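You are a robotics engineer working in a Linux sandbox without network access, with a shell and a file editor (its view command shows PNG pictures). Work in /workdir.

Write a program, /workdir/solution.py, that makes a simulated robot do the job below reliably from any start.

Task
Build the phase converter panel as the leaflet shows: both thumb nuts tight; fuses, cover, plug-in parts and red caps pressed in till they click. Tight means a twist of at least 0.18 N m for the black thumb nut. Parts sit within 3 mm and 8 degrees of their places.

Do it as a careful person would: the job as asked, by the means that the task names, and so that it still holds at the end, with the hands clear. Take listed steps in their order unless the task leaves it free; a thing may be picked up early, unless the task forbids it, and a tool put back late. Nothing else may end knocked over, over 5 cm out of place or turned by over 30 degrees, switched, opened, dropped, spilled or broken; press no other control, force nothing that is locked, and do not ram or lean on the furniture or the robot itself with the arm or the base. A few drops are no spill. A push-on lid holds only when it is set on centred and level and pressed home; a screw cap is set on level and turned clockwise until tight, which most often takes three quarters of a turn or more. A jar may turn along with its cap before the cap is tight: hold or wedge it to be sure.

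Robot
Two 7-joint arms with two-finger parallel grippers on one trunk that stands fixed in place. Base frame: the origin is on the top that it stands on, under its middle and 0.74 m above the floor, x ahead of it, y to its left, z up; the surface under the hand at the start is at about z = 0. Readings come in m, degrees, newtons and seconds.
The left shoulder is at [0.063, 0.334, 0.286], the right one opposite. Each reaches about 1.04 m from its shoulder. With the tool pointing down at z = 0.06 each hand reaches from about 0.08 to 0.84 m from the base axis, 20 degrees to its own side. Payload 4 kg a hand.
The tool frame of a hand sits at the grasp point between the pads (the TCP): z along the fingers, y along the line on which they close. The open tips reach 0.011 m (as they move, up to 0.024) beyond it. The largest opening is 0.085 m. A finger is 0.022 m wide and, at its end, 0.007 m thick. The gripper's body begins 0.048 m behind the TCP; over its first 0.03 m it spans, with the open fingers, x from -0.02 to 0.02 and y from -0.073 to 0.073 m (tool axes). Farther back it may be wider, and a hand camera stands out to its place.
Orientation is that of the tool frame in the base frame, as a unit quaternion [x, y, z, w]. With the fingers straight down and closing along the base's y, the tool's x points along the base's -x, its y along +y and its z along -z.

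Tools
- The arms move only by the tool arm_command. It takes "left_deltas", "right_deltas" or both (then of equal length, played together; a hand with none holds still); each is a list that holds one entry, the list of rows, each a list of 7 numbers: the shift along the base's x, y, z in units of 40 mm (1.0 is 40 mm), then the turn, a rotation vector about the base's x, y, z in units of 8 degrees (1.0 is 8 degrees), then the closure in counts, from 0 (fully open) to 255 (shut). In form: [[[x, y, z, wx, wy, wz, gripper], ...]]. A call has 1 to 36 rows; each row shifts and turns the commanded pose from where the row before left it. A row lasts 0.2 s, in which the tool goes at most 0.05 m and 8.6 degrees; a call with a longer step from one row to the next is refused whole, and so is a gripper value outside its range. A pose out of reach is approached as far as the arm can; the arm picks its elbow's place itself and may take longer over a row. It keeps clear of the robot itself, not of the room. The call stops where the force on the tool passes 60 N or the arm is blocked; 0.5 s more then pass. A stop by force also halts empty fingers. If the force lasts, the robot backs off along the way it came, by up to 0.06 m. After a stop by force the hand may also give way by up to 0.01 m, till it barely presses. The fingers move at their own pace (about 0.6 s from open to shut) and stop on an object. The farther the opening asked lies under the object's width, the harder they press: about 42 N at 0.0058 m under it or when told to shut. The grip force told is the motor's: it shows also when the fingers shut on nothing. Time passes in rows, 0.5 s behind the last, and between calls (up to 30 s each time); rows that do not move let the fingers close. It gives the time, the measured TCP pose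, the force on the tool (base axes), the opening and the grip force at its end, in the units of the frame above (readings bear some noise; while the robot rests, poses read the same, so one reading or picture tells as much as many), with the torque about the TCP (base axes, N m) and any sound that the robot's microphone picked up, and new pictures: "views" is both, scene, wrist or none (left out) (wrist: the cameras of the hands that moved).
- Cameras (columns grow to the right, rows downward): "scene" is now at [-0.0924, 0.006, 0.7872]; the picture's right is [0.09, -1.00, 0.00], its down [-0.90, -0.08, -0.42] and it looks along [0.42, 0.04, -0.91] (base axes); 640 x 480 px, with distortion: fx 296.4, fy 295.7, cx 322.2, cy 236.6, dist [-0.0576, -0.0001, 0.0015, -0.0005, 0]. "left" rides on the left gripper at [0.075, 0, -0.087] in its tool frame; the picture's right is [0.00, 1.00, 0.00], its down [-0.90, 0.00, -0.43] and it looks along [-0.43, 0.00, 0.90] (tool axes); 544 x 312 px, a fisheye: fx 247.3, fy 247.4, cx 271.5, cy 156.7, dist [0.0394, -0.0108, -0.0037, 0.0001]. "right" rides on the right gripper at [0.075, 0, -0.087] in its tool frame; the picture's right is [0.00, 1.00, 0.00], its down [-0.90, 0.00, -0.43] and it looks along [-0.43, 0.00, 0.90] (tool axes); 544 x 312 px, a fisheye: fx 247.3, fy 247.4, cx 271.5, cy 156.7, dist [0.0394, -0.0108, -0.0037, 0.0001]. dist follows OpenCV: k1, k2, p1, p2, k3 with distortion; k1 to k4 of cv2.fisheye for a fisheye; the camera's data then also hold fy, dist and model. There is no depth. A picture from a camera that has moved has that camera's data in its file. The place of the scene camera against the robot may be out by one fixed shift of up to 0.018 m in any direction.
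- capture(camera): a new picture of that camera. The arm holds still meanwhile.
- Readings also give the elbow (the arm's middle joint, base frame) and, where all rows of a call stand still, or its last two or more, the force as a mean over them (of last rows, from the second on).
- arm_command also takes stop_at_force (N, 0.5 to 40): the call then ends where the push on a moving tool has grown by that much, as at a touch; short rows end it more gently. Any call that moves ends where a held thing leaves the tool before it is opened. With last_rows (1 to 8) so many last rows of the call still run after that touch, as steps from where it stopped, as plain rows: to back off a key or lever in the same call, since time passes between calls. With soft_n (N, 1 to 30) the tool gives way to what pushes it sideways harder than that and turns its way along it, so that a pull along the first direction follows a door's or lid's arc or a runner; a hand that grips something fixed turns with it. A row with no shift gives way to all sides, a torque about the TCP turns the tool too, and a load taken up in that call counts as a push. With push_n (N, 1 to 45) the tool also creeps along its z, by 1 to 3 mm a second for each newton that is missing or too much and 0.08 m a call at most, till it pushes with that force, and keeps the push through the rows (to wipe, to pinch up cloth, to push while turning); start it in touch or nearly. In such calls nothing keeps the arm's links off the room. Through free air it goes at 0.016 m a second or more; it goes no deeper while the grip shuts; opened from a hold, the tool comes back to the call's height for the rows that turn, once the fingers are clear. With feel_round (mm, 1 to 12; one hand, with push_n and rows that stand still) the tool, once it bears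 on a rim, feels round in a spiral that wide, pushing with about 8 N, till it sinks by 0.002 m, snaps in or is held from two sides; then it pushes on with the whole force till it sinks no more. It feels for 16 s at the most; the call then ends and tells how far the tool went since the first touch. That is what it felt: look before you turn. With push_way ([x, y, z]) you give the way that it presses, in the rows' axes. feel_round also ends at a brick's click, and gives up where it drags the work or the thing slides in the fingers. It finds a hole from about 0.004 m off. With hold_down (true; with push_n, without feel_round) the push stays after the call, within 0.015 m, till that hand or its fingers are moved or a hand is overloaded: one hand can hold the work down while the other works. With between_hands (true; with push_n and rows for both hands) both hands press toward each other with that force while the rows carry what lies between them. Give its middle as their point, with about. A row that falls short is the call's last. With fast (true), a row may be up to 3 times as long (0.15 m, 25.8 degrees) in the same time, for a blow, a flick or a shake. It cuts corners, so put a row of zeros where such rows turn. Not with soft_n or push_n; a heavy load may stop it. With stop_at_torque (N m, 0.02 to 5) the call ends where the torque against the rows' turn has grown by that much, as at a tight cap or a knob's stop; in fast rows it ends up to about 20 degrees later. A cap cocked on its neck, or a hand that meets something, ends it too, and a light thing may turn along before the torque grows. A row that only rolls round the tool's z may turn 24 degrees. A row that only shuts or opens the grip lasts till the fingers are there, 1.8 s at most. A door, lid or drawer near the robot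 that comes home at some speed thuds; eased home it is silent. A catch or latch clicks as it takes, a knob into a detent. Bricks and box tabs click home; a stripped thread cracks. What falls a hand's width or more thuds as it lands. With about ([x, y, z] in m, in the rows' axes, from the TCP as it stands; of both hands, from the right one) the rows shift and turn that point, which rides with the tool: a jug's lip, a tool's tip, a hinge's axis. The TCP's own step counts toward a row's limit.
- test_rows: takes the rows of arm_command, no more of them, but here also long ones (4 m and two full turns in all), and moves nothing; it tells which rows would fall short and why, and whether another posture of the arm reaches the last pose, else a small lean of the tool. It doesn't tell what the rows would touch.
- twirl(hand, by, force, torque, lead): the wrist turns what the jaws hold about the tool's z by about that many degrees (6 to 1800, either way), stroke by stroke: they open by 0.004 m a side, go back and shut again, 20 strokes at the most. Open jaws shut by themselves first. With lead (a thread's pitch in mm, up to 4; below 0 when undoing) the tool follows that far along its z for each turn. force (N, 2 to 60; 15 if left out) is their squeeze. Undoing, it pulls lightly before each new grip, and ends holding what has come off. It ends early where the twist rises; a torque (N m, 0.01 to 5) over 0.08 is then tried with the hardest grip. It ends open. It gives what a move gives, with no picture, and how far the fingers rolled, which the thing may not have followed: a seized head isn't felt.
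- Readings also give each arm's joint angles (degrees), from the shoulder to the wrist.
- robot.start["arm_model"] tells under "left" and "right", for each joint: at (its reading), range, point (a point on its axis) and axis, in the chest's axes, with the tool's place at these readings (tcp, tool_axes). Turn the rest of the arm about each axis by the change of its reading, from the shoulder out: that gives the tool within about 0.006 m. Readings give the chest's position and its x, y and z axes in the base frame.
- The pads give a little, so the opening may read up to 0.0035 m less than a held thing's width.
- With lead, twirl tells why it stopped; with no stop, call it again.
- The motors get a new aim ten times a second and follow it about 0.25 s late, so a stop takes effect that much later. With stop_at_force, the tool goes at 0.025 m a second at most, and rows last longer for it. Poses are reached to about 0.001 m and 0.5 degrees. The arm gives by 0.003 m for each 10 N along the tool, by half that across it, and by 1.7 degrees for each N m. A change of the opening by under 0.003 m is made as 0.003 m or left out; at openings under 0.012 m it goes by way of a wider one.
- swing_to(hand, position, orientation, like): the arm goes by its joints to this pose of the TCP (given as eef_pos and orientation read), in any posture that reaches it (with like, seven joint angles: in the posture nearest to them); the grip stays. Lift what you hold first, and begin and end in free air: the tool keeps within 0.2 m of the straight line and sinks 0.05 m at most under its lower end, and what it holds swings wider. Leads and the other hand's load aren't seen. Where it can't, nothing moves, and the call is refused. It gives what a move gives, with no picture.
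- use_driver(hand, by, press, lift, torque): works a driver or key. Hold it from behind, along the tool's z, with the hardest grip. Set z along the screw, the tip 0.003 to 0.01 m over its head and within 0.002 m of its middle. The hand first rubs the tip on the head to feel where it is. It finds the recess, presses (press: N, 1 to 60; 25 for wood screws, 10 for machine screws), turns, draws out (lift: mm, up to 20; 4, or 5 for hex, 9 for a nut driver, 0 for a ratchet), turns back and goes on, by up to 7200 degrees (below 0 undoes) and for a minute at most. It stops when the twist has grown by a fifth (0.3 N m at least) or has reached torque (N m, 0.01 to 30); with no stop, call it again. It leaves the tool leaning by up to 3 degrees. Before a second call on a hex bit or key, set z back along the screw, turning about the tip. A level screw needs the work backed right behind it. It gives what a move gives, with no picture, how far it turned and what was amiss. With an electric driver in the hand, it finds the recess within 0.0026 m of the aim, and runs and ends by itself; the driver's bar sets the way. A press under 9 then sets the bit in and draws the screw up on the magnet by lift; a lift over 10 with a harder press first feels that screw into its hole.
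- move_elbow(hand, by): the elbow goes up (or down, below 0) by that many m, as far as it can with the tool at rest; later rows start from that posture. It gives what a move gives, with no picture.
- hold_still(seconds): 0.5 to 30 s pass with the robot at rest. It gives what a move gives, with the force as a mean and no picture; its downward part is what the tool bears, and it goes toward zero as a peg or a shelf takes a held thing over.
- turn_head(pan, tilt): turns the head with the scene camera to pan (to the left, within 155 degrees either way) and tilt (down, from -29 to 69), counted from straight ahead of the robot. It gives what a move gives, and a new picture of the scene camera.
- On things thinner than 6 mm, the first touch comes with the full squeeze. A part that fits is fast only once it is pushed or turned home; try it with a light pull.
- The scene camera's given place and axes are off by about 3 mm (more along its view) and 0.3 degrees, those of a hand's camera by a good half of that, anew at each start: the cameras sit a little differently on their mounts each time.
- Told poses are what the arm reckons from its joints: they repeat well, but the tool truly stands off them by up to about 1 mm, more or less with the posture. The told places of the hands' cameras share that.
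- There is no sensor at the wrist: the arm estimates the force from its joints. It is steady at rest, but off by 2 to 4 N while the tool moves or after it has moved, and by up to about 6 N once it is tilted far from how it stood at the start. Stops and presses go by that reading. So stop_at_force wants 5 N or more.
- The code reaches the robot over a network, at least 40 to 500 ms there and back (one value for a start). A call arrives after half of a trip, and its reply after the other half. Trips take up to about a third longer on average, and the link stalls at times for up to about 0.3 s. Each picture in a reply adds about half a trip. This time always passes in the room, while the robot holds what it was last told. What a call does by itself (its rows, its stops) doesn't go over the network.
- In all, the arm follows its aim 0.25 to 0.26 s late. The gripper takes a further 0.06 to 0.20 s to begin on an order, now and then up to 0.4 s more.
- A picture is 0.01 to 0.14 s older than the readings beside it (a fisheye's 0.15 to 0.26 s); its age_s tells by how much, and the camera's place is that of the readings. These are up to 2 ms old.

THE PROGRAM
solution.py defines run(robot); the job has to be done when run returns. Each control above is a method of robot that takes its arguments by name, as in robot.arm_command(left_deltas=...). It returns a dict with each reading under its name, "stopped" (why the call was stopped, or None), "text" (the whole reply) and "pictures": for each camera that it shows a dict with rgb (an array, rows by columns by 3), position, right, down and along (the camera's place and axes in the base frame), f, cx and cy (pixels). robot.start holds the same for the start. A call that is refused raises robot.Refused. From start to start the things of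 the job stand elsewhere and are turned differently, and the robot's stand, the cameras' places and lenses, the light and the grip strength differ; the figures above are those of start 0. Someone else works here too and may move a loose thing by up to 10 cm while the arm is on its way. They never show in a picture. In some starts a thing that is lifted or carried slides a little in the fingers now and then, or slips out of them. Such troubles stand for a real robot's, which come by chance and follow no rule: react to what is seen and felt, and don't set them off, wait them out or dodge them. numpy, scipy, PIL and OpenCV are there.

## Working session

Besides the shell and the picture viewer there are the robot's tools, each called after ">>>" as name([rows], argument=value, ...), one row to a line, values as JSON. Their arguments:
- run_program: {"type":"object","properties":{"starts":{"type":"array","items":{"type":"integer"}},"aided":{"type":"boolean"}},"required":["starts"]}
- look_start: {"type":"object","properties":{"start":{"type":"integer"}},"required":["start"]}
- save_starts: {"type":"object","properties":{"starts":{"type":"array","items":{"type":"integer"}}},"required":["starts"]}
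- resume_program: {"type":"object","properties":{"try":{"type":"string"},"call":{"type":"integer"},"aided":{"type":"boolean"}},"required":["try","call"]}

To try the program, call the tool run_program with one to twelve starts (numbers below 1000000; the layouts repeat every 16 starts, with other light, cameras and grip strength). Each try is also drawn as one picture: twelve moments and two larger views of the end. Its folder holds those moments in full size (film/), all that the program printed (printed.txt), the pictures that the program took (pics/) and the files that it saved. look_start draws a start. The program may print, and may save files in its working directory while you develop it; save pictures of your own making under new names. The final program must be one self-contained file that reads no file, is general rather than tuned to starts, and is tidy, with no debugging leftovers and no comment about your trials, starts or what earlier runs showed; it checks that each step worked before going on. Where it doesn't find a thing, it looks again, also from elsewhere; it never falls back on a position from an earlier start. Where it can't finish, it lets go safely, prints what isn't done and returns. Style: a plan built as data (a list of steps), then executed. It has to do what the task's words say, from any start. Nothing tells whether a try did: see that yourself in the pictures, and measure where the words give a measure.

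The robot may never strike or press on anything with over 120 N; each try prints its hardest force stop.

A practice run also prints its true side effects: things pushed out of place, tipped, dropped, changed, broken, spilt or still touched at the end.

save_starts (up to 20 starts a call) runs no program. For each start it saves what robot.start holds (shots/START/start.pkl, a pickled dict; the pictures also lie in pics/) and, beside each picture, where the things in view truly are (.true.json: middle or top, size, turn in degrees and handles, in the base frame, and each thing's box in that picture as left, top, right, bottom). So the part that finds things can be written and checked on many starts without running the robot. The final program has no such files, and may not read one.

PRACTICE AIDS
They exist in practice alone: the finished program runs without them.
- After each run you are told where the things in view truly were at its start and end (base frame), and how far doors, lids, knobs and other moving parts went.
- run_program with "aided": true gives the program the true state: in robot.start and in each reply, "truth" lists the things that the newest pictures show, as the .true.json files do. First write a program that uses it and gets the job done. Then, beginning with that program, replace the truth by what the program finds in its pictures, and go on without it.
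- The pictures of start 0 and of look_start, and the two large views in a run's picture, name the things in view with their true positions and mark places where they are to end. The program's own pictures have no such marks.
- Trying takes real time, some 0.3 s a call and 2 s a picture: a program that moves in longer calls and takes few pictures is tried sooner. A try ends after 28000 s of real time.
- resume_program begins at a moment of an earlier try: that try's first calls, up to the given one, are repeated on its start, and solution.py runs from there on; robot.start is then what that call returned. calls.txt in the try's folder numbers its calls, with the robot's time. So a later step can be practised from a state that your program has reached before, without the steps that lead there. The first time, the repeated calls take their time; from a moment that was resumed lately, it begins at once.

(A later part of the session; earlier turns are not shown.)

>>> run_program(starts=[200,201,202,203,204,205,206,207,208,209,210,211])

```text
start 200: the program ran to its end; ended at 1485 s after 558 calls; force stops 0; side effects: none; picture: runs/029_start200/film.png
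truly, at the start (base frame, m): panel chassis middle [0.322, -0.001, 0.056], turned -89.0 degrees; run capacitor middle [0.539, 0.387, 0.044], turned 123.0 degrees; start capacitor middle [0.512, 0.197, 0.044], turned -24.0 degrees; run capacitor middle [0.347, 0.442, 0.044], turned -90.0 degrees; brown clamp strap middle [0.328, 0.286, 0.016], turned -82.0 degrees; red terminal cap middle [0.057, 0.136, 0.009], turned -26.0 degrees; red terminal cap middle [0.203, 0.055, 0.009], turned -96.0 degrees; red terminal cap middle [0.467, 0.291, 0.009], turned -21.0 degrees; black thumb nut middle [0.471, -0.145, 0.008], turned 176.0 degrees; black thumb nut middle [0.447, -0.207, 0.008], turned 14.0 degrees; white contactor middle [0.474, -0.487, 0.022], turned -8.0 degrees; blue start relay middle [0.498, -0.041, 0.017], turned -22.0 degrees; green terminal block middle [0.41, -0.302, 0.01], turned 147.0 degrees; cartridge fuse middle [0.14, 0.013, 0.007], turned 166.0 degrees; cartridge fuse middle [0.367, -0.214, 0.007], turned 30.0 degrees; cartridge fuse middle [0.327, -0.352, 0.007], turned -116.0 degrees
truly, at the end (base frame, m): panel chassis middle [0.322, -0.001, 0.056], turned -89.0 degrees; run capacitor middle [0.369, -0.053, 0.074], turned 124.0 degrees; start capacitor middle [0.368, 0.0, 0.074], turned -23.0 degrees; run capacitor middle [0.368, 0.052, 0.074], turned 49.0 degrees; brown clamp strap middle [0.369, 0.0, 0.1], turned -89.0 degrees; red terminal cap middle [0.368, 0.0, 0.114], turned 82.0 degrees; red terminal cap middle [0.368, 0.052, 0.114], turned 30.0 degrees; red terminal cap middle [0.369, -0.053, 0.114], turned 114.0 degrees; black thumb nut middle [0.367, 0.104, 0.112], turned -107.0 degrees; black thumb nut middle [0.369, -0.104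, 0.112], turned -175.0 degrees; white contactor middle [0.281, 0.111, 0.061], turned -89.0 degrees; blue start relay middle [0.28, 0.047, 0.057], turned -90.0 degrees; green terminal block middle [0.283, -0.126, 0.047], turned -89.0 degrees; orange fuse cover middle [0.282, -0.045, 0.054], turned 91.0 degrees; brass thumb nut middle [0.195, -0.713, 0.007], turned 90.0 degrees; red hose plug middle [0.24, 0.654, 0.007], turned -137.0 degrees
seated 16, 72 pictures, 1639s real, cpu 51s
[158] Trying again: the fingers did not close on the green terminal block as they should.

start 201: the program ran to its end; ended at 1862 s after 657 calls; force stops 0; side effects: none; picture: runs/029_start201/film.png
truly, at the start (base frame, m): panel chassis middle [0.181, 0.017, 0.056], turned -82.0 degrees; run capacitor middle [0.393, 0.33, 0.044], turned 136.0 degrees; start capacitor middle [0.21, 0.225, 0.044], turned 43.0 degrees; run capacitor middle [0.478, 0.298, 0.044], turned -97.0 degrees; brown clamp strap middle [0.285, 0.31, 0.016], turned -90.0 degrees; red terminal cap middle [0.416, 0.233, 0.009], turned -147.0 degrees; red terminal cap middle [0.436, 0.104, 0.009], turned 155.0 degrees; red terminal cap middle [0.355, 0.463, 0.009], turned -88.0 degrees; black thumb nut middle [0.434, -0.026, 0.008], turned -17.0 degrees; black thumb nut middle [0.439, -0.096, 0.008], turned -8.0 degrees; white contactor middle [0.35, 0.049, 0.022], turned 140.0 degrees; blue start relay middle [0.15, -0.235, 0.017], turned 14.0 degrees; green terminal block middle [0.16, -0.4, 0.01], turned -157.0 degrees; cartridge fuse middle [0.354, -0.046, 0.007], turned 124.0 degrees; cartridge fuse middle [0.487, -0.31, 0.007], turned 137.0 degrees; cartridge fuse middle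 [0.405, -0.235, 0.007], turned -19.0 degrees
truly, at the end (base frame, m): panel chassis middle [0.181, 0.018, 0.056], turned -82.0 degrees; run capacitor middle [0.22, 0.075, 0.074], turned -81.0 degrees; start capacitor middle [0.227, 0.024, 0.074], turned 170.0 degrees; run capacitor middle [0.234, -0.028, 0.074], turned 57.0 degrees; brown clamp strap middle [0.227, 0.024, 0.1], turned -83.0 degrees; red terminal cap middle [0.227, 0.024, 0.114], turned 22.0 degrees; red terminal cap middle [0.22, 0.075, 0.114], turned -4.0 degrees; red terminal cap middle [0.234, -0.028, 0.114], turned 55.0 degrees; black thumb nut middle [0.213, 0.127, 0.112], turned -47.0 degrees; black thumb nut middle [0.241, -0.079, 0.112], turned 33.0 degrees; white contactor middle [0.127, 0.123, 0.061], turned -82.0 degrees; blue start relay middle [0.135, 0.06, 0.056], turned -81.0 degrees; green terminal block middle [0.158, -0.112, 0.047], turned -82.0 degrees; orange fuse cover middle [0.147, -0.031, 0.054], turned 98.0 degrees; brass thumb nut middle [0.195, -0.713, 0.007], turned 90.0 degrees; red hose plug middle [0.24, 0.654, 0.007], turned -137.0 degrees
seated 16, 86 pictures, 2100s real, cpu 57s
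[180] Trying again: the green terminal block cannot be set in as it is held.
[199] Trying again: the green terminal block cannot be set in as it is held.
[218] Trying again: the green terminal block cannot be set in as it is held.
[237] Trying again: the green terminal block cannot be set in as it is held.
[327] Trying again: the fingers did not close on the blue relay as they should.

start 202: the program ran to its end; ended at 1866 s after 648 calls; force stops 0; side effects: none; picture: runs/029_start202/film.png
truly, at the start (base frame, m): panel chassis middle [0.265, 0.05, 0.056], turned -90.0 degrees; run capacitor middle [0.437, 0.037, 0.044], turned 9.0 degrees; start capacitor middle [0.387, 0.378, 0.044], turned 7.0 degrees; run capacitor middle [0.315, 0.321, 0.044], turned -41.0 degrees; brown clamp strap middle [0.177, 0.375, 0.016], turned -94.0 degrees; red terminal cap middle [0.251, 0.448, 0.009], turned 42.0 degrees; red terminal cap middle [0.459, 0.403, 0.009], turned -156.0 degrees; red terminal cap middle [0.086, 0.14, 0.009], turned 90.0 degrees; black thumb nut middle [0.437, 0.125, 0.008], turned 171.0 degrees; black thumb nut middle [0.374, -0.242, 0.008], turned 74.0 degrees; white contactor middle [0.42, -0.072, 0.022], turned -164.0 degrees; blue start relay middle [0.311, -0.284, 0.017], turned -165.0 degrees; green terminal block middle [0.06, -0.238, 0.01], turned 105.0 degrees; cartridge fuse middle [0.148, -0.281, 0.007], turned -123.0 degrees; cartridge fuse middle [0.534, -0.279, 0.007], turned -120.0 degrees; cartridge fuse middle [0.478, -0.226, 0.007], turned -171.0 degrees
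truly, at the end (base frame, m): panel chassis middle [0.265, 0.05, 0.056], turned -90.0 degrees; run capacitor middle [0.311, 0.103, 0.074], turned -82.0 degrees; start capacitor middle [0.311, 0.05, 0.074], turned 147.0 degrees; run capacitor middle [0.311, -0.002, 0.074], turned -40.0 degrees; brown clamp strap middle [0.31, 0.051, 0.1], turned -90.0 degrees; red terminal cap middle [0.311, 0.05, 0.114], turned 161.0 degrees; red terminal cap middle [0.311, -0.002, 0.114], turned 20.0 degrees; red terminal cap middle [0.311, 0.103, 0.114], turned 2.0 degrees; black thumb nut middle [0.311, 0.154, 0.112], turned 89.0 degrees; black thumb nut middle [0.311, -0.054, 0.112], turned 60.0 degrees; white contactor middle [0.225, 0.162, 0.061], turned -90.0 degrees; blue start relay middle [0.225, 0.098, 0.056], turned -89.0 degrees; green terminal block middle [0.225, -0.075, 0.047], turned -90.0 degrees; orange fuse cover middle [0.225, 0.006, 0.054], turned -90.0 degrees; brass thumb nut middle [0.145, -0.663, 0.007], turned 90.0 degrees; brass thumb nut middle [0.145, -0.719, 0.007], turned 90.0 degrees
seated 16, 78 pictures, 2024s real, cpu 63s

start 203: the program ran to its end; ended at 1665 s after 623 calls; force stops 0; side effects: none; picture: runs/029_start203/film.png
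truly, at the start (base frame, m): panel chassis middle [0.252, -0.062, 0.056], turned -90.0 degrees; run capacitor middle [0.387, 0.22, 0.044], turned 4.0 degrees; start capacitor middle [0.325, 0.292, 0.044], turned -110.0 degrees; run capacitor middle [0.425, 0.043, 0.044], turned -8.0 degrees; brown clamp strap middle [0.191, 0.254, 0.016], turned -68.0 degrees; red terminal cap middle [0.424, 0.419, 0.009], turned -81.0 degrees; red terminal cap middle [0.405, 0.312, 0.009], turned 109.0 degrees; red terminal cap middle [0.3, 0.145, 0.009], turned -126.0 degrees; black thumb nut middle [0.37, -0.245, 0.008], turned -81.0 degrees; black thumb nut middle [0.386, -0.086, 0.008], turned 109.0 degrees; white contactor middle [0.555, -0.429, 0.022], turned 50.0 degrees; blue start relay middle [0.3, -0.451, 0.017], turned -91.0 degrees; green terminal block middle [0.306, -0.265, 0.01], turned -128.0 degrees; cartridge fuse middle [0.481, -0.351, 0.007], turned -100.0 degrees; cartridge fuse middle [0.403, -0.309, 0.007], turned 42.0 degrees; cartridge fuse middle [0.3, -0.351, 0.007], turned -34.0 degrees
truly, at the end (base frame, m): panel chassis middle [0.251, -0.062, 0.056], turned -90.0 degrees; run capacitor middle [0.297, -0.114, 0.074], turned 5.0 degrees; start capacitor middle [0.298, -0.062, 0.074], turned -109.0 degrees; run capacitor middle [0.298, -0.01, 0.074], turned -158.0 degrees; brown clamp strap middle [0.297, -0.061, 0.1], turned -90.0 degrees; red terminal cap middle [0.297, -0.114, 0.114], turned -83.0 degrees; red terminal cap middle [0.298, -0.062, 0.114], turned -116.0 degrees; red terminal cap middle [0.298, -0.01, 0.114], turned -126.0 degrees; black thumb nut middle [0.297, -0.166, 0.112], turned 139.0 degrees; black thumb nut middle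 [0.298, 0.042, 0.112], turned 179.0 degrees; white contactor middle [0.212, 0.051, 0.061], turned -90.0 degrees; blue start relay middle [0.211, -0.014, 0.057], turned -89.0 degrees; green terminal block middle [0.211, -0.186, 0.047], turned -90.0 degrees; orange fuse cover middle [0.211, -0.105, 0.054], turned -90.0 degrees; red hose plug middle [0.19, 0.604, 0.007], turned -137.0 degrees; brass thumb nut middle [0.145, -0.763, 0.007], turned 90.0 degrees
seated 16, 81 pictures, 1910s real, cpu 56s

start 204: the program ran to its end; ended at 1749 s after 690 calls; force stops 0; side effects: none; picture: runs/029_start204/film.png
truly, at the start (base frame, m): panel chassis middle [0.315, -0.1, 0.056], turned -90.0 degrees; run capacitor middle [0.468, -0.131, 0.044], turned 63.0 degrees; start capacitor middle [0.453, -0.065, 0.044], turned 83.0 degrees; run capacitor middle [0.409, 0.189, 0.044], turned 78.0 degrees; brown clamp strap middle [0.268, 0.186, 0.016], turned -114.0 degrees; red terminal cap middle [0.536, 0.208, 0.009], turned 5.0 degrees; red terminal cap middle [0.426, 0.125, 0.009], turned 151.0 degrees; red terminal cap middle [0.463, 0.066, 0.009], turned 159.0 degrees; black thumb nut middle [0.466, -0.323, 0.008], turned -161.0 degrees; black thumb nut middle [0.086, -0.256, 0.008], turned 95.0 degrees; white contactor middle [0.488, -0.394, 0.022], turned 55.0 degrees; blue start relay middle [0.409, -0.482, 0.017], turned 14.0 degrees; green terminal block middle [0.48, -0.21, 0.01], turned -76.0 degrees; cartridge fuse middle [0.176, -0.058, 0.007], turned -44.0 degrees; cartridge fuse middle [0.288, -0.502, 0.007], turned 116.0 degrees; cartridge fuse middle [0.285, -0.396, 0.011], turned -58.0 degrees
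truly, at the end (base frame, m): panel chassis middle [0.315, -0.1, 0.056], turned -90.0 degrees; run capacitor middle [0.361, -0.048, 0.074], turned 114.0 degrees; start capacitor middle [0.361, -0.1, 0.074], turned 83.0 degrees; run capacitor middle [0.361, -0.152, 0.074], turned 77.0 degrees; brown clamp strap middle [0.361, -0.1, 0.1], turned -90.0 degrees; red terminal cap middle [0.361, -0.152, 0.114], turned -10.0 degrees; red terminal cap middle [0.361, -0.1, 0.114], turned 152.0 degrees; red terminal cap middle [0.361, -0.048, 0.114], turned 159.0 degrees; black thumb nut middle [0.361, 0.004, 0.112], turned 76.0 degrees; black thumb nut middle [0.361, -0.204, 0.112], turned -21.0 degrees; white contactor middle [0.275, 0.012, 0.061], turned -90.0 degrees; blue start relay middle [0.274, -0.052, 0.057], turned -89.0 degrees; green terminal block middle [0.275, -0.225, 0.047], turned -90.0 degrees; orange fuse cover middle [0.275, -0.144, 0.054], turned -90.0 degrees; red hose plug middle [0.24, 0.554, 0.007], turned -137.0 degrees; brass thumb nut middle [0.195, -0.813, 0.007], turned 90.0 degrees
seated 16, 87 pictures, 1922s real, cpu 78s
[406] Trying again: the fingers did not close on the white contactor as they should.

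start 205: the program ran to its end; ended at 7926 s after 2910 calls; force stops 0; side effects: none; picture: runs/029_start205/film.png
truly, at the start (base frame, m): panel chassis middle [0.315, 0.2, 0.056], turned -90.0 degrees; run capacitor middle [0.455, 0.383, 0.044], turned -59.0 degrees; start capacitor middle [0.367, 0.42, 0.044], turned 155.0 degrees; run capacitor middle [0.458, 0.621, 0.044], turned -101.0 degrees; brown clamp strap middle [0.247, 0.535, 0.016], turned -80.0 degrees; red terminal cap middle [0.46, 0.231, 0.009], turned -105.0 degrees; red terminal cap middle [0.412, 0.534, 0.009], turned -51.0 degrees; red terminal cap middle [0.163, 0.319, 0.009], turned 92.0 degrees; black thumb nut middle [0.456, 0.015, 0.008], turned -126.0 degrees; black thumb nut middle [0.472, 0.173, 0.008], turned 44.0 degrees; white contactor middle [0.132, -0.049, 0.022], turned -125.0 degrees; blue start relay middle [0.569, -0.187, 0.017], turned -105.0 degrees; green terminal block middle [0.363, -0.144, 0.01], turned -80.0 degrees; cartridge fuse middle [0.157, 0.049, 0.007], turned 105.0 degrees; cartridge fuse middle [0.564, -0.08, 0.007], turned -54.0 degrees; cartridge fuse middle [0.262, -0.231, 0.007], turned 78.0 degrees
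truly, at the end (base frame, m): panel chassis middle [0.315, 0.2, 0.056], turned -90.0 degrees; run capacitor middle [0.455, 0.383, 0.044], turned -59.0 degrees; start capacitor middle [0.367, 0.42, 0.044], turned 155.0 degrees; run capacitor middle [0.458, 0.621, 0.044], turned -101.0 degrees; brown clamp strap middle [0.247, 0.535, 0.016], turned -80.0 degrees; red terminal cap middle [0.46, 0.231, 0.009], turned -105.0 degrees; red terminal cap middle [0.412, 0.534, 0.009], turned -51.0 degrees; red terminal cap middle [0.163, 0.319, 0.009], turned 92.0 degrees; black thumb nut middle [0.456, 0.015, 0.008], turned -126.0 degrees; black thumb nut middle [0.472, 0.173, 0.008], turned 44.0 degrees; white contactor middle [0.132, -0.049, 0.022], turned -125.0 degrees; blue start relay middle [0.449, -0.185, 0.018], turned -150.0 degrees; green terminal block middle [0.275, 0.075, 0.047], turned -90.0 degrees; orange fuse cover middle [0.275, 0.156, 0.054], turned -90.0 degrees; brass foot plate middle [0.08, -0.57, 0.008], turned -90.0 degrees; brass thumb nut middle [0.195, -0.569, 0.007], turned 90.0 degrees
seated 5, 872 pictures, 6213s real, cpu 595s
[204] Trying again: the blue relay slipped out of the fingers.
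[2901] Stopped, because no way was found with the blue relay. Not done: plug in the relay; plug in the contactor; sta

start 206: the program ran to its end; ended at 1542 s after 606 calls; force stops 0; side effects: none; picture: runs/029_start206/film.png
truly, at the start (base frame, m): panel chassis middle [0.372, 0.35, 0.056], turned -75.0 degrees; run capacitor middle [0.558, 0.224, 0.044], turned -58.0 degrees; start capacitor middle [0.475, 0.618, 0.044], turned -25.0 degrees; run capacitor middle [0.82, 0.354, 0.044], turned 42.0 degrees; brown clamp strap middle [0.602, 0.56, 0.016], turned -134.0 degrees; red terminal cap middle [0.829, 0.429, 0.009], turned -62.0 degrees; red terminal cap middle [0.747, 0.529, 0.009], turned -154.0 degrees; red terminal cap middle [0.61, 0.292, 0.009], turned 71.0 degrees; black thumb nut middle [0.161, 0.022, 0.008], turned 45.0 degrees; black thumb nut middle [0.377, -0.069, 0.008], turned 8.0 degrees; white contactor middle [0.329, 0.094, 0.022], turned 22.0 degrees; blue start relay middle [0.432, 0.06, 0.017], turned 61.0 degrees; green terminal block middle [0.426, -0.14, 0.01], turned 155.0 degrees; cartridge fuse middle [0.51, 0.149, 0.007], turned -40.0 degrees; cartridge fuse middle [0.115, 0.193, 0.007], turned -125.0 degrees; cartridge fuse middle [0.241, -0.053, 0.007], turned -138.0 degrees
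truly, at the end (base frame, m): panel chassis middle [0.372, 0.35, 0.056], turned -75.0 degrees; run capacitor middle [0.403, 0.413, 0.074], turned 154.0 degrees; start capacitor middle [0.416, 0.362, 0.074], turned -39.0 degrees; run capacitor middle [0.43, 0.312, 0.074], turned 42.0 degrees; brown clamp strap middle [0.416, 0.363, 0.1], turned 105.0 degrees; red terminal cap middle [0.43, 0.312, 0.114], turned -77.0 degrees; red terminal cap middle [0.416, 0.362, 0.114], turned -153.0 degrees; red terminal cap middle [0.403, 0.413, 0.114], turned -123.0 degrees; black thumb nut middle [0.389, 0.463, 0.112], turned 144.0 degrees; black thumb nut middle [0.444, 0.262, 0.112], turned 98.0 degrees; white contactor middle [0.304, 0.448, 0.061], turned -75.0 degrees; blue start relay middle [0.321, 0.386, 0.057], turned -74.0 degrees; green terminal block middle [0.366, 0.219, 0.047], turned -74.0 degrees; orange fuse cover middle [0.345, 0.297, 0.054], turned 105.0 degrees; folding rule middle [0.332, -0.361, 0.017], turned 53.0 degrees
seated 16, 81 pictures, 1835s real, cpu 59s
[3] Trying again: the right arm has no free way.
[116] Trying again: the fingers did not close on the fuse cover as they should.

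start 207: the program ran to its end; ended at 1970 s after 703 calls; force stops 0; side effects: none; picture: runs/029_start207/film.png
truly, at the start (base frame, m): panel chassis middle [0.242, 0.079, 0.056], turned 15.0 degrees; run capacitor middle [0.412, 0.274, 0.044], turned 71.0 degrees; start capacitor middle [0.458, 0.519, 0.044], turned 101.0 degrees; run capacitor middle [0.49, 0.338, 0.044], turned 120.0 degrees; brown clamp strap middle [0.292, 0.449, 0.016], turned -73.0 degrees; red terminal cap middle [0.598, 0.388, 0.009], turned 116.0 degrees; red terminal cap middle [0.135, 0.252, 0.009], turned 74.0 degrees; red terminal cap middle [0.46, 0.429, 0.009], turned 1.0 degrees; black thumb nut middle [0.364, -0.22, 0.008], turned 49.0 degrees; black thumb nut middle [0.498, -0.088, 0.008], turned -132.0 degrees; white contactor middle [0.063, -0.126, 0.022], turned -155.0 degrees; blue start relay middle [0.372, -0.385, 0.017], turned -71.0 degrees; green terminal block middle [0.436, -0.111, 0.01], turned 159.0 degrees; cartridge fuse middle [0.163, -0.1, 0.007], turned 24.0 degrees; cartridge fuse middle [0.338, -0.147, 0.007], turned 62.0 degrees; cartridge fuse middle [0.103, -0.237, 0.007], turned 3.0 degrees
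truly, at the end (base frame, m): panel chassis middle [0.242, 0.08, 0.056], turned 15.0 degrees; start capacitor middle [0.23, 0.124, 0.074], turned -99.0 degrees; run capacitor middle [0.281, 0.137, 0.074], turned -52.0 degrees; brown clamp strap middle [0.23, 0.124, 0.1], turned -165.0 degrees; red terminal cap middle [0.281, 0.137, 0.114], turned 114.0 degrees; red terminal cap middle [0.18, 0.111, 0.114], turned 177.0 degrees; red terminal cap middle [0.23, 0.124, 0.114], turned -123.0 degrees; black thumb nut middle [0.33, 0.151, 0.112], turned -117.0 degrees; black thumb nut middle [0.13, 0.097, 0.112], turned 93.0 degrees; white contactor middle [0.144, 0.012, 0.061], turned 15.0 degrees; blue start relay middle [0.205, 0.028, 0.056], turned 16.0 degrees; green terminal block middle [0.373, 0.073, 0.047], turned 15.0 degrees; orange fuse cover middle [0.295, 0.052, 0.054], turned -165.0 degrees; brass foot plate middle [0.08, -0.67, 0.008], turned -90.0 degrees; brass thumb nut middle [0.195, -0.669, 0.007], turned 90.0 degrees; brass thumb nut middle [0.195, -0.613, 0.007], turned 90.0 degrees
seated 16, 93 pictures, 2085s real, cpu 71s
[32] Trying again: the fingers did not close on the fuse as they should.
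[359] Trying again: the white contactor slipped out of the fingers.
[375] Trying again: the white contactor slipped out of the fingers.
[483] Trying again: the start capacitor slipped out of the fingers.
[625] Trying again: the red cap slipped out of the fingers.

start 208: the program ran to its end; ended at 2437 s after 816 calls; force stops 0; side effects: none; picture: runs/029_start208/film.png
truly, at the start (base frame, m): panel chassis middle [0.227, 0.115, 0.056], turned 170.0 degrees; run capacitor middle [0.416, 0.409, 0.044], turned 158.0 degrees; start capacitor middle [0.438, 0.239, 0.044], turned 170.0 degrees; run capacitor middle [0.193, 0.492, 0.044], turned 58.0 degrees; brown clamp strap middle [0.329, 0.421, 0.016], turned -93.0 degrees; red terminal cap middle [0.263, 0.34, 0.009], turned -121.0 degrees; red terminal cap middle [0.477, 0.315, 0.009], turned -150.0 degrees; red terminal cap middle [0.342, 0.594, 0.009], turned -172.0 degrees; black thumb nut middle [0.345, -0.045, 0.008], turned 164.0 degrees; black thumb nut middle [0.493, -0.133, 0.008], turned -134.0 degrees; white contactor middle [0.459, -0.394, 0.022], turned 39.0 degrees; blue start relay middle [0.375, -0.119, 0.017], turned -35.0 degrees; green terminal block middle [0.485, -0.265, 0.01], turned 127.0 degrees; cartridge fuse middle [0.126, -0.24, 0.007], turned 150.0 degrees; cartridge fuse middle [0.13, -0.081, 0.007], turned 116.0 degrees; cartridge fuse middle [0.474, 0.0, 0.007], turned -79.0 degrees
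truly, at the end (base frame, m): panel chassis middle [0.227, 0.116, 0.056], turned 170.0 degrees; run capacitor middle [0.271, 0.062, 0.074], turned -160.0 degrees; start capacitor middle [0.219, 0.071, 0.074], turned 175.0 degrees; run capacitor middle [0.168, 0.08, 0.074], turned 172.0 degrees; brown clamp strap middle [0.22, 0.071, 0.1], turned -10.0 degrees; red terminal cap middle [0.271, 0.062, 0.114], turned -117.0 degrees; red terminal cap middle [0.219, 0.071, 0.114], turned -113.0 degrees; red terminal cap middle [0.168, 0.08, 0.114], turned -167.0 degrees; black thumb nut middle [0.322, 0.052, 0.112], turned 144.0 degrees; black thumb nut middle [0.117, 0.089, 0.112], turned 10.0 degrees; white contactor middle [0.345, 0.135, 0.061], turned 170.0 degrees; blue start relay middle [0.282, 0.147, 0.056], turned 170.0 degrees; green terminal block middle [0.112, 0.177, 0.047], turned 170.0 degrees; orange fuse cover middle [0.191, 0.163, 0.054], turned -10.0 degrees; brass foot plate middle [0.08, -0.67, 0.008], turned -90.0 degrees; brass thumb nut middle [0.195, -0.669, 0.007], turned 90.0 degrees
seated 16, 114 pictures, 2451s real, cpu 84s
[32] Trying again: the fingers did not close on the fuse as they should.
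[190] Trying again: the green terminal block slipped out of the fingers.
[349] Trying again: the white contactor slipped out of the fingers.
[495] Trying again: the run capacitor slipped out of the fingers.
[511] Trying again: the run capacitor slipped out of the fingers.
[539] Trying again: the run capacitor slipped out of the fingers.
[702] Trying again: the thumb nut slipped out of the fingers.

start 209: the program ran to its end; ended at 1961 s after 666 calls; force stops 0; side effects: none; picture: runs/029_start209/film.png
truly, at the start (base frame, m): panel chassis middle [0.112, 0.163, 0.056], turned 179.0 degrees; run capacitor middle [0.234, 0.301, 0.044], turned -76.0 degrees; start capacitor middle [0.404, 0.428, 0.044], turned 99.0 degrees; run capacitor middle [0.343, 0.296, 0.044], turned 46.0 degrees; brown clamp strap middle [0.157, 0.394, 0.016], turned -96.0 degrees; red terminal cap middle [0.392, 0.605, 0.009], turned 56.0 degrees; red terminal cap middle [0.362, 0.144, 0.009], turned 177.0 degrees; red terminal cap middle [0.537, 0.461, 0.009], turned -103.0 degrees; black thumb nut middle [0.308, -0.127, 0.008], turned -108.0 degrees; black thumb nut middle [0.35, 0.095, 0.008], turned 119.0 degrees; white contactor middle [0.403, 0.018, 0.022], turned 74.0 degrees; blue start relay middle [0.511, -0.148, 0.017], turned 111.0 degrees; green terminal block middle [0.435, -0.082, 0.01], turned -41.0 degrees; cartridge fuse middle [0.4, -0.174, 0.007], turned -38.0 degrees; cartridge fuse middle [0.307, -0.254, 0.007], turned -109.0 degrees; cartridge fuse middle [0.508, -0.218, 0.007], turned 139.0 degrees
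truly, at the end (base frame, m): panel chassis middle [0.112, 0.163, 0.056], turned 179.0 degrees; run capacitor middle [0.163, 0.116, 0.074], turned 133.0 degrees; start capacitor middle [0.111, 0.117, 0.074], turned 157.0 degrees; run capacitor middle [0.059, 0.118, 0.074], turned 39.0 degrees; brown clamp strap middle [0.111, 0.117, 0.1], turned -1.0 degrees; red terminal cap middle [0.059, 0.118, 0.114], turned -123.0 degrees; red terminal cap middle [0.163, 0.116, 0.114], turned 27.0 degrees; red terminal cap middle [0.111, 0.117, 0.114], turned -66.0 degrees; black thumb nut middle [0.007, 0.119, 0.112], turned -149.0 degrees; black thumb nut middle [0.215, 0.115, 0.112], turned -122.0 degrees; white contactor middle [0.225, 0.201, 0.061], turned 179.0 degrees; blue start relay middle [0.161, 0.202, 0.056], turned 178.0 degrees; green terminal block middle [-0.012, 0.206, 0.047], turned 180.0 degrees; orange fuse cover middle [0.069, 0.204, 0.054], turned -1.0 degrees; brass baluster middle [0.225, -0.67, 0.03], turned -90.0 degrees; brass thumb nut middle [0.145, -0.619, 0.007], turned 90.0 degrees
seated 16, 81 pictures, 2105s real, cpu 72s

start 210: the program ran to its end; ended at 1586 s after 572 calls; force stops 0; side effects: none; picture: runs/029_start210/film.png
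truly, at the start (base frame, m): panel chassis middle [0.247, 0.103, 0.056], turned -122.0 degrees; run capacitor middle [0.453, 0.112, 0.044], turned -127.0 degrees; start capacitor middle [0.361, 0.532, 0.044], turned 69.0 degrees; run capacitor middle [0.398, 0.445, 0.044], turned -142.0 degrees; brown clamp strap middle [0.29, 0.447, 0.016], turned -90.0 degrees; red terminal cap middle [0.195, 0.338, 0.009], turned -114.0 degrees; red terminal cap middle [0.569, 0.48, 0.009], turned -157.0 degrees; red terminal cap middle [0.497, 0.542, 0.009], turned 139.0 degrees; black thumb nut middle [0.36, -0.394, 0.008], turned -164.0 degrees; black thumb nut middle [0.387, -0.291, 0.008], turned 150.0 degrees; white contactor middle [0.191, -0.16, 0.022], turned 32.0 degrees; blue start relay middle [0.459, -0.093, 0.017], turned -40.0 degrees; green terminal block middle [0.297, -0.274, 0.01], turned -95.0 degrees; cartridge fuse middle [0.379, -0.113, 0.007], turned 76.0 degrees; cartridge fuse middle [0.488, -0.336, 0.007], turned -140.0 degrees; cartridge fuse middle [0.441, -0.233, 0.007], turned -165.0 degrees
truly, at the end (base frame, m): panel chassis middle [0.247, 0.103, 0.056], turned -122.0 degrees; run capacitor middle [0.314, 0.124, 0.074], turned -101.0 degrees; start capacitor middle [0.287, 0.078, 0.074], turned 65.0 degrees; run capacitor middle [0.259, 0.034, 0.074], turned -144.0 degrees; brown clamp strap middle [0.286, 0.079, 0.1], turned 58.0 degrees; red terminal cap middle [0.314, 0.124, 0.114], turned 154.0 degrees; red terminal cap middle [0.287, 0.078, 0.114], turned -55.0 degrees; red terminal cap middle [0.259, 0.034, 0.114], turned 140.0 degrees; black thumb nut middle [0.231, -0.009, 0.112], turned 68.0 degrees; black thumb nut middle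 [0.342, 0.167, 0.112], turned 137.0 degrees; white contactor middle [0.273, 0.219, 0.061], turned -122.0 degrees; blue start relay middle [0.239, 0.165, 0.056], turned -122.0 degrees; green terminal block middle [0.147, 0.019, 0.047], turned -122.0 degrees; orange fuse cover middle [0.19, 0.087, 0.054], turned 58.0 degrees; brass foot plate middle [0.08, -0.67, 0.008], turned -90.0 degrees; brass thumb nut middle [0.195, -0.669, 0.007], turned 90.0 degrees
seated 16, 76 pictures, 1780s real, cpu 59s

start 211: the program ran to its end; ended at 2015 s after 757 calls; force stops 0; side effects: none; picture: runs/029_start211/film.png
truly, at the start (base frame, m): panel chassis middle [0.298, 0.017, 0.056], turned -91.0 degrees; run capacitor middle [0.101, 0.187, 0.044], turned 75.0 degrees; start capacitor middle [0.488, 0.156, 0.044], turned 160.0 degrees; run capacitor middle [0.489, 0.289, 0.044], turned -146.0 degrees; brown clamp strap middle [0.291, 0.356, 0.016], turned -80.0 degrees; red terminal cap middle [0.441, 0.005, 0.009], turned 12.0 degrees; red terminal cap middle [0.147, 0.112, 0.009], turned -31.0 degrees; red terminal cap middle [0.449, 0.455, 0.009], turned -180.0 degrees; black thumb nut middle [0.507, -0.342, 0.008], turned -116.0 degrees; black thumb nut middle [0.506, 0.0, 0.008], turned -115.0 degrees; white contactor middle [0.376, -0.197, 0.022], turned -63.0 degrees; blue start relay middle [0.174, -0.236, 0.017], turned 95.0 degrees; green terminal block middle [0.423, -0.313, 0.01], turned -119.0 degrees; cartridge fuse middle [0.481, -0.104, 0.007], turned 124.0 degrees; cartridge fuse middle [0.559, -0.251, 0.007], turned 166.0 degrees; cartridge fuse middle [0.357, -0.314, 0.007], turned -6.0 degrees
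truly, at the end (base frame, m): panel chassis middle [0.298, 0.017, 0.056], turned -91.0 degrees; run capacitor middle [0.345, 0.068, 0.074], turned 179.0 degrees; start capacitor middle [0.344, 0.016, 0.074], turned 160.0 degrees; run capacitor middle [0.343, -0.036, 0.074], turned 1.0 degrees; brown clamp strap middle [0.343, 0.016, 0.1], turned -91.0 degrees; red terminal cap middle [0.345, 0.068, 0.114], turned -5.0 degrees; red terminal cap middle [0.344, 0.016, 0.114], turned -33.0 degrees; red terminal cap middle [0.343, -0.036, 0.114], turned -51.0 degrees; black thumb nut middle [0.342, -0.088, 0.112], turned 63.0 degrees; black thumb nut middle [0.346, 0.12, 0.112], turned 112.0 degrees; white contactor middle [0.26, 0.13, 0.061], turned -91.0 degrees; blue start relay middle [0.259, 0.066, 0.056], turned -90.0 degrees; green terminal block middle [0.256, -0.107, 0.047], turned -91.0 degrees; orange fuse cover middle [0.257, -0.026, 0.054], turned 89.0 degrees; brass thumb nut middle [0.195, -0.713, 0.007], turned 90.0 degrees; red hose plug middle [0.24, 0.654, 0.007], turned -137.0 degrees
seated 16, 89 pictures, 2343s real, cpu 69s
[208] Trying again: the fingers did not close on the green terminal block as they should.
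[718] Trying again: the red cap does not go into its place.
```

```bash
cd /workdir; sed -n '/== plug in the relay/,+75p' runs/029_start205/log.txt | cut -c1-230
```

```text
[185|421] == plug in the relay 404s
[185|421]  travel left [507,-152,129] lean 20 q [-50,44,0,79,11,39,152] cost 8.4
[189|440]   measure True blue rela [569,-188,17] up[1, 0, 0] z161 moved [0.9,0,0] best 0.85/142 of 15 doubts 0 []
[189|440]  plan blue rela ('left', 42, '0.2', 'blue rela [450,-185,23] up[0, 0, 1] z71') 0.7s
[189|440]  travel left [498,-163,127] lean 42 q [-60,43,0,97,77,27,71] cost 0.2
[191|446]   measure True blue rela [569,-187,17] up[1, 0, 0] z161 moved [-0.3,0.2,0] best 0.88/125 of 7 doubts 0 []
[191|446]  plan blue rela ('left', 42, '0.2', 'blue rela [450,-185,23] up[0, 0, 1] z67') 0.2s
[195|455]   down False d[0.2,-0.3,0.1] r[-0.1,0.1,0.3] F 1.1
[197|458]   took 34.0 34.0
[197|458]  travel left [450,-92,130] lean 48 q [-41,42,22,109,89,-56,-43] cost 0.8
[197|458]    path ['[-58,36,-4,96,70,31,81]', '[-42,39,23,108,92,-56,-47]', '[-41,42,22,109,89,-56,-43]'] 0.1s
[198|459]    REFUSED swing_to the robot refused a call: it found no way there; nothing moved [42,39,23,108,92,-56,-47] [0.45,-0.092,0.16]
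[199|464]    REFUSED swing_to the robot refused a call: it found no way there; nothing moved [41,42,22,109,89,-56,-43] [0.45,-0.092,0.13]
[201|468]   in hand 0.08 0.76/101 d[-1,0.5,0.2] r[0.5,-0.8,0.4]
[201|468]  travel left [452,-90,131] lean 49 q [-40,43,22,108,89,-57,-43] cost 0.8
[201|468]    path ['[17,53,-80,103,36,27,26]', '[-42,35,25,107,96,-58,-53]', '[-40,43,22,108,89,-57,-43]'] 0.2s
[204|476]    ! swing_to stopped (left hand): the held thing left the tool; the commanded pose is now the measured one thud 
[204|476] ## Trying again: the blue relay slipped out of the fingers.
[204|476]  search [481,-110,187]
[204|476]  travel left [465,-101,190] lean 22 q [-51,31,0,92,13,37,-30] cost 7.7
[208|484]   see +blue rela [529,-150,17] up[0, 1, 0] z54
[208|484]  travel left [543,-126,146] lean 0 q [-43,58,0,43,0,80,-103] cost 7.5
[210|490]   measure True blue rela [534,-152,17] up[0, 1, 0] z143 moved [4.9,-1.9,0.1] best 0.71/151 of 111 doubts 2 []
[210|490]  travel left [498,-91,129] lean 20 q [-41,38,0,90,-12,33,-151] cost 7.4
[212|495]   measure False blue rela [534,-152,17] up[0, 1, 0] z143 moved [0,0,0] best 0.44/149 of 97 doubts 2 []
[212|495]  travel left [562,-152,146] lean 0 q [-44,65,0,26,0,89,-44] cost 9.1
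[214|504]   measure False blue rela [534,-152,17] up[0, 1, 0] z143 moved [0,0,0] best 0.45/102 of 105 doubts 2 []
[214|504]  travel left [520,-177,146] lean 0 q [-48,62,0,33,0,85,72] cost 6.4
[216|512]   measure True blue rela [532,-155,17] up[-1, 0, 0] z-38 moved [-1.9,-2.5,-0] best 0.52/144 of 111 doubts 2 []
[216|512]  plan blue rela ('left', 0, '0.0', 'blue rela [450,-185,17] up[-1, 0, 0] z60') 0.4s
[216|512]  travel left [532,-155,128] lean 0 q [-46,61,0,39,0,80,-8] cost 0.0
[218|520]   measure False blue rela [532,-155,17] up[-1, 0, 0] z-38 moved [0,0,0] best 0.45/128 of 97 doubts 2 []
[218|520]  travel left [532,-127,146] lean 0 q [-44,56,0,46,0,78,-134] cost 7.0
[220|529]   measure False blue rela [532,-155,17] up[-1, 0, 0] z-38 moved [0,0,0] best 0.43/103 of 105 doubts 2 []
[220|529]  travel left [518,-179,146] lean 0 q [-48,62,0,33,0,85,72] cost 7.0
[223|543]   measure True blue rela [532,-155,17] up[-1, 0, 0] z-39 moved [0.1,-0.4,0] best 0.58/109 of 111 doubts 2 []
[223|543]  plan blue rela ('left', 0, '0.0', 'blue rela [450,-185,17] up[-1, 0, 0] z90') 0.4s
[223|543]  travel left [532,-155,128] lean 0 q [-46,61,0,39,0,80,-7] cost 0.0
[225|550]   measure False blue rela [532,-155,17] up[-1, 0, 0] z-39 moved [0,0,0] best 0.41/129 of 97 doubts 2 []
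[225|550]  travel left [532,-127,146] lean 0 q [-44,56,0,46,0,78,-134] cost 7.0
[227|560]   measure False blue rela [532,-155,17] up[-1, 0, 0] z-39 moved [0,0,0] best 0.44/103 of 105 doubts 2 []
[227|560]  travel left [518,-180,146] lean 0 q [-48,62,0,33,0,85,72] cost 7.0
[230|574]   measure True blue rela [532,-155,17] up[0, 1, 0] z-36 moved [-0.2,0.3,0] best 0.52/101 of 111 doubts 2 []
[230|574]  plan blue rela ('left', 0, '0.0', 'blue rela [450,-185,17] up[0, 1, 0] z120') 0.5s
[234|583]   down False d[-0.4,0.1,-0.6] r[-0.2,-0.1,0.1] F 0.9
[236|586]   took 46.0 46.0
[236|586]  travel left [450,-185,126] lean 0 q [-53,55,0,52,0,73,-83] cost 0.0
[239|596]   in hand 0.04 0.44/73 d[-0.5,-0,-0.4] r[-0.2,0,0.4]
[242|603]    ! arm_command stopped in row 4 (left hand): TOUCHi None 
[242|603]   down True d[0.2,0.1,5.9] r[-0.2,-0.1,-0.1] F 1.5
[245|606]  travel left [415,-124,129] lean 20 q [-66,37,25,98,-36,33,-141] cost 7.2
[248|612]   measure False blue rela [450,-185,17] up[0, 1, 0] z120 moved [0,0,0] best 0.42/105 of 105 doubts 1 []
[248|612]  travel left [450,-157,146] lean 0 q [-51,51,0,58,0,72,-141] cost 6.4
[250|617]   measure False blue rela [450,-185,17] up[0, 1, 0] z120 moved [0,0,0] best 0.44/88 of 105 doubts 1 []
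[250|617]  travel left [450,-213,146] lean 0 q [-54,58,0,41,0,81,36] cost 6.4
[253|630]   measure False blue rela [450,-185,17] up[0, 1, 0] z120 moved [0,0,0] best 0.41/124 of 105 doubts 1 []
[253|630]  search [450,-185,0]
[253|630]  travel left [450,-166,190] lean 22 q [-44,39,0,77,-20,50,57] cost 7.4
[255|634]  search [430,-45,0]
[255|634]  travel left [430,-26,190] lean 22 q [-33,26,0,100,-27,45,75] cost 7.3
[257|637]  search [335,100,0]
[257|637]  travel left [335,119,190] lean 22 q [-19,10,0,126,-32,42,95] cost 7.3
[259|640]  search [320,210,0]
[259|640]  travel left [320,229,190] lean 22 q [3,6,0,130,-30,49,114] cost 7.3
[261|643]  search [450,-355,0]
[261|643]  travel left [450,-336,190] lean 22 q [-55,59,0,35,-14,68,38] cost 7.8
[264|650]  search [705,-155,0]
[264|650]  travel left [599,-155,159] lean 50 q [-58,51,0,78,69,44,-107] cost 11.0
[266|660]  search [265,115,0]
[266|660]  travel left [238,68,183] lean 0 q [-56,11,0,120,0,49,64] cost 9.3
[269|671]  search [320,295,0]
[269|671]  travel left [320,314,190] lean 22 q [21,8,0,128,-25,55,127] cost 7.7
[271|676]  search [705,-280,0]
[271|676]  travel left [613,-227,159] lean 50 q [-41,51,-19,81,-86,-27,82] cost 11.4
[271|676]    path ['[-6,12,-52,91,-95,39,121]', '[-41,51,-19,81,-86,-27,82]'] 0.4s
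[275|687]  search [705,165,0]
```

```bash
cd /workdir; sed -n '/== plug in the terminal block/,/== plug in the relay/p' runs/029_start201/log.txt | cut -c1-200 | grep -v "path\|TOUCH" | head -90
```

```text
[128|341] == plug in the terminal block 328s
[128|341]  travel right [217,-302,115] lean 33 q [36,25,0,133,-16,54,-11] cost 9.4
[131|346]   measure True green ter [160,-401,10] up[1, 0, 0] z95 moved [0.6,-0.4,-0.1] best 0.93/100 of 13 doubts 0 []
[131|346]  plan green ter ('right', 30, '1.5', 'green ter [390,-330,10] up[1, 0, 0] z90') 1.1s
[131|346]  travel right [210,-396,128] lean 30 q [-10,23,0,130,-9,57,-8] cost 1.5
[133|351]   measure True green ter [161,-400,10] up[1, 0, 0] z97 moved [0.1,0.3,0.2] best 0.95/72 of 5 doubts 0 []
[133|351]  plan green ter ('right', 30, '1.6', 'green ter [390,-330,10] up[1, 0, 0] z60') 1.0s
[137|360]   down False d[-0.4,0.4,-0.4] r[0.2,0.1,-0.1] F 2.3
[139|364]   took 28.0 28.0
[139|364]  travel right [432,-355,128] lean 30 q [-11,41,0,89,9,78,14] cost 0.0
[142|368]   in hand 0.81 0.95/59 d[-1.1,0.3,0.4] r[0.1,0.7,0.1]
[145|376]   down True d[-0.3,-0.1,4.9] r[-0.2,0.1,0.1] F 2.2
[148|380]  plan green ter ('right', 42, '0.0', 'green ter [355,-65,14] up[0, 0, 1] z41') 0.6s
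[148|380]  travel right [436,-251,126] lean 42 q [28,48,0,84,-21,85,-23] cost 0.0
[151|386]   measure True green ter [391,-331,10] up[1, 0, 0] z59 moved [-0,0,0] best 0.89/95 of 13 doubts 0 []
[151|386]  plan green ter ('right', 42, '0.0', 'green ter [355,-65,14] up[0, 0, 1] z-123') 0.6s
[155|395]   down False d[0.2,-0.1,-0.5] r[-0.1,0,0.1] F 3.5
[157|399]   took 39.9 40.0
[157|399]  travel right [405,-151,138] lean 48 q [-2,41,0,103,41,72,-149] cost 0.6
[161|411]   in hand 0.75 0.77/101 d[-1.2,1.1,0.1] r[0.6,-0.4,0.7]
[164|419]   down True d[-0.9,0.2,3.6] r[0.1,0.1,-0.1] F 1.9
[167|424]  plan green ter ('right', 0, '0.0', 'seat') 0.3s
[167|424]  travel right [355,-65,137] lean 0 q [42,24,0,111,0,45,-78] cost 0.0
[171|432]   measure True green ter [353,-65,14] up[0, 0, 1] z1 moved [-0,0,0] best 0.77/110 of 13 doubts 0 []
[171|432]  plan green ter ('right', 0, '0.0', 'seat') 0.3s
[175|440]   down False d[-0.5,-0.1,-0.4] r[0,-0,-0.1] F 1.5
[177|444]   took 39.9 40.0
[177|444]  travel right [158,-112,167] lean 0 q [66,3,0,134,0,43,-32] cost 2.4
[180|449]   in hand 0.08 0.70/106 d[-1.3,0.6,0.4] r[0.8,-0.6,0]
[180|449]   chassis 0.84/320 d[0.2,-0.1,-0] r[0,0,-0]
[180|449] ## Trying again: the green terminal block cannot be set in as it is held.
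[180|449]  travel right [389,-323,137] lean 1 q [2,17,0,123,-1,39,-28] cost 0.8
[182|454]   in hand 0.00 0.71/107 d[-0.4,0.4,0.3] r[0.6,0.2,0.5]
[185|461]   down True d[-0.3,0.1,3.9] r[0,0.3,0.2] F 2.1
[188|465]  plan green ter ('right', 0, '0.5', 'seat') 0.2s
[188|465]  travel right [390,-325,137] lean 0 q [1,18,0,122,0,40,-29] cost 0.5
[191|469]   measure True green ter [390,-324,14] up[0, 0, 1] z-92 moved [-0,0,0] best 0.73/110 of 13 doubts 0 []
[191|469]  plan green ter ('right', 0, '0.5', 'seat') 0.2s
[195|477]   down False d[0,-0.3,-0.2] r[0,-0.1,0] F 1.2
[197|480]   took 39.9 40.0
[197|480]  travel right [158,-112,167] lean 0 q [66,3,0,133,0,43,-32] cost 2.3
[199|485]   in hand 0.08 0.72/112 d[-0.3,0.6,0.4] r[0.7,-0.5,0.1]
[199|485]   chassis 0.86/318 d[-0.1,-0,-0] r[0,0,0]
[199|485] ## Trying again: the green terminal block cannot be set in as it is held.
[199|485]  travel right [388,-323,138] lean 1 q [2,17,0,123,-1,39,-28] cost 0.7
[201|490]   in hand 0.06 0.72/107 d[-0.2,0.4,0.1] r[0.8,0.2,0.5]
[204|498]   down True d[-0.1,0.3,4.4] r[-0.1,-0.3,-0.2] F 2.1
[207|502]  plan green ter ('right', 0, '0.5', 'seat') 0.2s
[207|502]  travel right [390,-325,137] lean 0 q [1,18,0,122,0,40,-29] cost 0.5
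[210|505]   measure True green ter [390,-324,14] up[0, 0, 1] z-98 moved [-0,0,-0] best 0.76/110 of 13 doubts 0 []
[210|505]  plan green ter ('right', 0, '0.5', 'seat') 0.2s
[214|513]   down False d[-0.5,0.1,-0.1] r[-0.1,-0.1,0.1] F 0.8
[216|517]   took 39.9 40.0
[216|517]  travel right [158,-112,167] lean 0 q [66,3,0,133,0,43,-32] cost 2.3
[218|522]   in hand 0.07 0.72/112 d[-0.1,0.7,0.2] r[0.9,-0.6,0]
[218|522]   chassis 0.85/317 d[-0.2,0.3,-0] r[0,0,-0]
[218|522] ## Trying again: the green terminal block cannot be set in as it is held.
[218|522]  travel right [388,-323,138] lean 1 q [2,17,0,123,-1,39,-28] cost 0.8
[220|527]   in hand 0.07 0.73/108 d[-0.1,0.4,0] r[0.8,0.3,0.5]
[223|534]   down True d[-0.4,0.5,4.4] r[0.2,0.3,-0.3] F 1.2
[226|538]  plan green ter ('right', 0, '0.5', 'seat') 0.3s
[226|538]  travel right [390,-325,137] lean 0 q [1,18,0,122,0,40,-29] cost 0.5
[229|541]   measure True green ter [390,-324,14] up[0, 0, 1] z-89 moved [-0,0,-0] best 0.72/110 of 13 doubts 0 []
[229|541]  plan green ter ('right', 0, '0.6', 'seat') 0.2s
[233|550]   down False d[0.2,-0.2,-0.1] r[0.1,-0.1,0.1] F 1.2
[235|553]   took 39.9 40.0
[235|553]  travel right [158,-111,167] lean 0 q [66,3,-0,133,0,43,-32] cost 2.3
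[237|558]   in hand 0.07 0.73/109 d[-0.5,0.6,0.5] r[0.8,-0.5,-0]
[237|558]   chassis 0.85/320 d[0.3,-0.3,-0] r[0,0,0]
[237|558] ## Trying again: the green terminal block cannot be set in as it is held.
[237|558]  travel right [388,-323,138] lean 1 q [2,17,0,123,-1,39,-28] cost 0.7
[239|563]   in hand 0.06 0.70/107 d[-0.3,0.4,0.2] r[0.8,0.3,0.3]
[242|570]   down True d[-0.7,-0,3.8] r[-0.1,0.3,0.1] F 1.6
[245|574]  plan green ter ('right', 0, '0.5', 'seat') 0.4s
[245|574]  travel right [390,-325,137] lean 0 q [1,18,0,122,0,40,-29] cost 0.5
[248|578]   measure True green ter [390,-324,14] up[0, 0, 1] z-96 moved [0,-0,-0] best 0.73/110 of 13 doubts 0 []
[248|578]  plan green ter ('right', 0, '0.5', 'seat') 0.3s
[248|578]  travel right [390,-324,137] lean 0 q [1,18,0,122,0,40,151] cost 0.5
[251|590]   measure True green ter [391,-323,14] up[0, 0, 1] z-84 moved [1.2,0.8,-0] best 0.86/107 of 5 doubts 0 []
[251|590]  plan green ter ('right', 0, '0.5', 'seat') 0.2s
[255|598]   down False d[0,-0.6,-0.5] r[-0,-0,-0.2] F 1.9
[257|602]   took 39.9 40.0
[257|602]  travel right [158,-112,167] lean 0 q [66,3,0,134,0,43,148] cost 2.4
[259|607]   in hand 0.71 0.80/96 d[-1,-0.7,0.3] r[-0.3,0.1,-0.3]
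[259|607]   chassis 0.87/312 d[0.1,0.4,0] r[0,0,-0]
[262|612]   down False d[-0.3,-0.1,-0.1] r[-0.2,0,-0] F 1.4
[263|614]   touch True d[0.2,0.9,5.6] r[-0.2,0,-0] [61,20,6,142,-8,18,157]
[263|614]   entered d[0.2,0.9,1.6] r[-0.2,0,-0] [61,20,6,142,-8,18,157]
[269|621]    ! arm_command None snap 
[269|621]   push True 1.6:2 1.5:8 1.4:14 1.4:20 1.3:26 1.1:32 0.1:34
```

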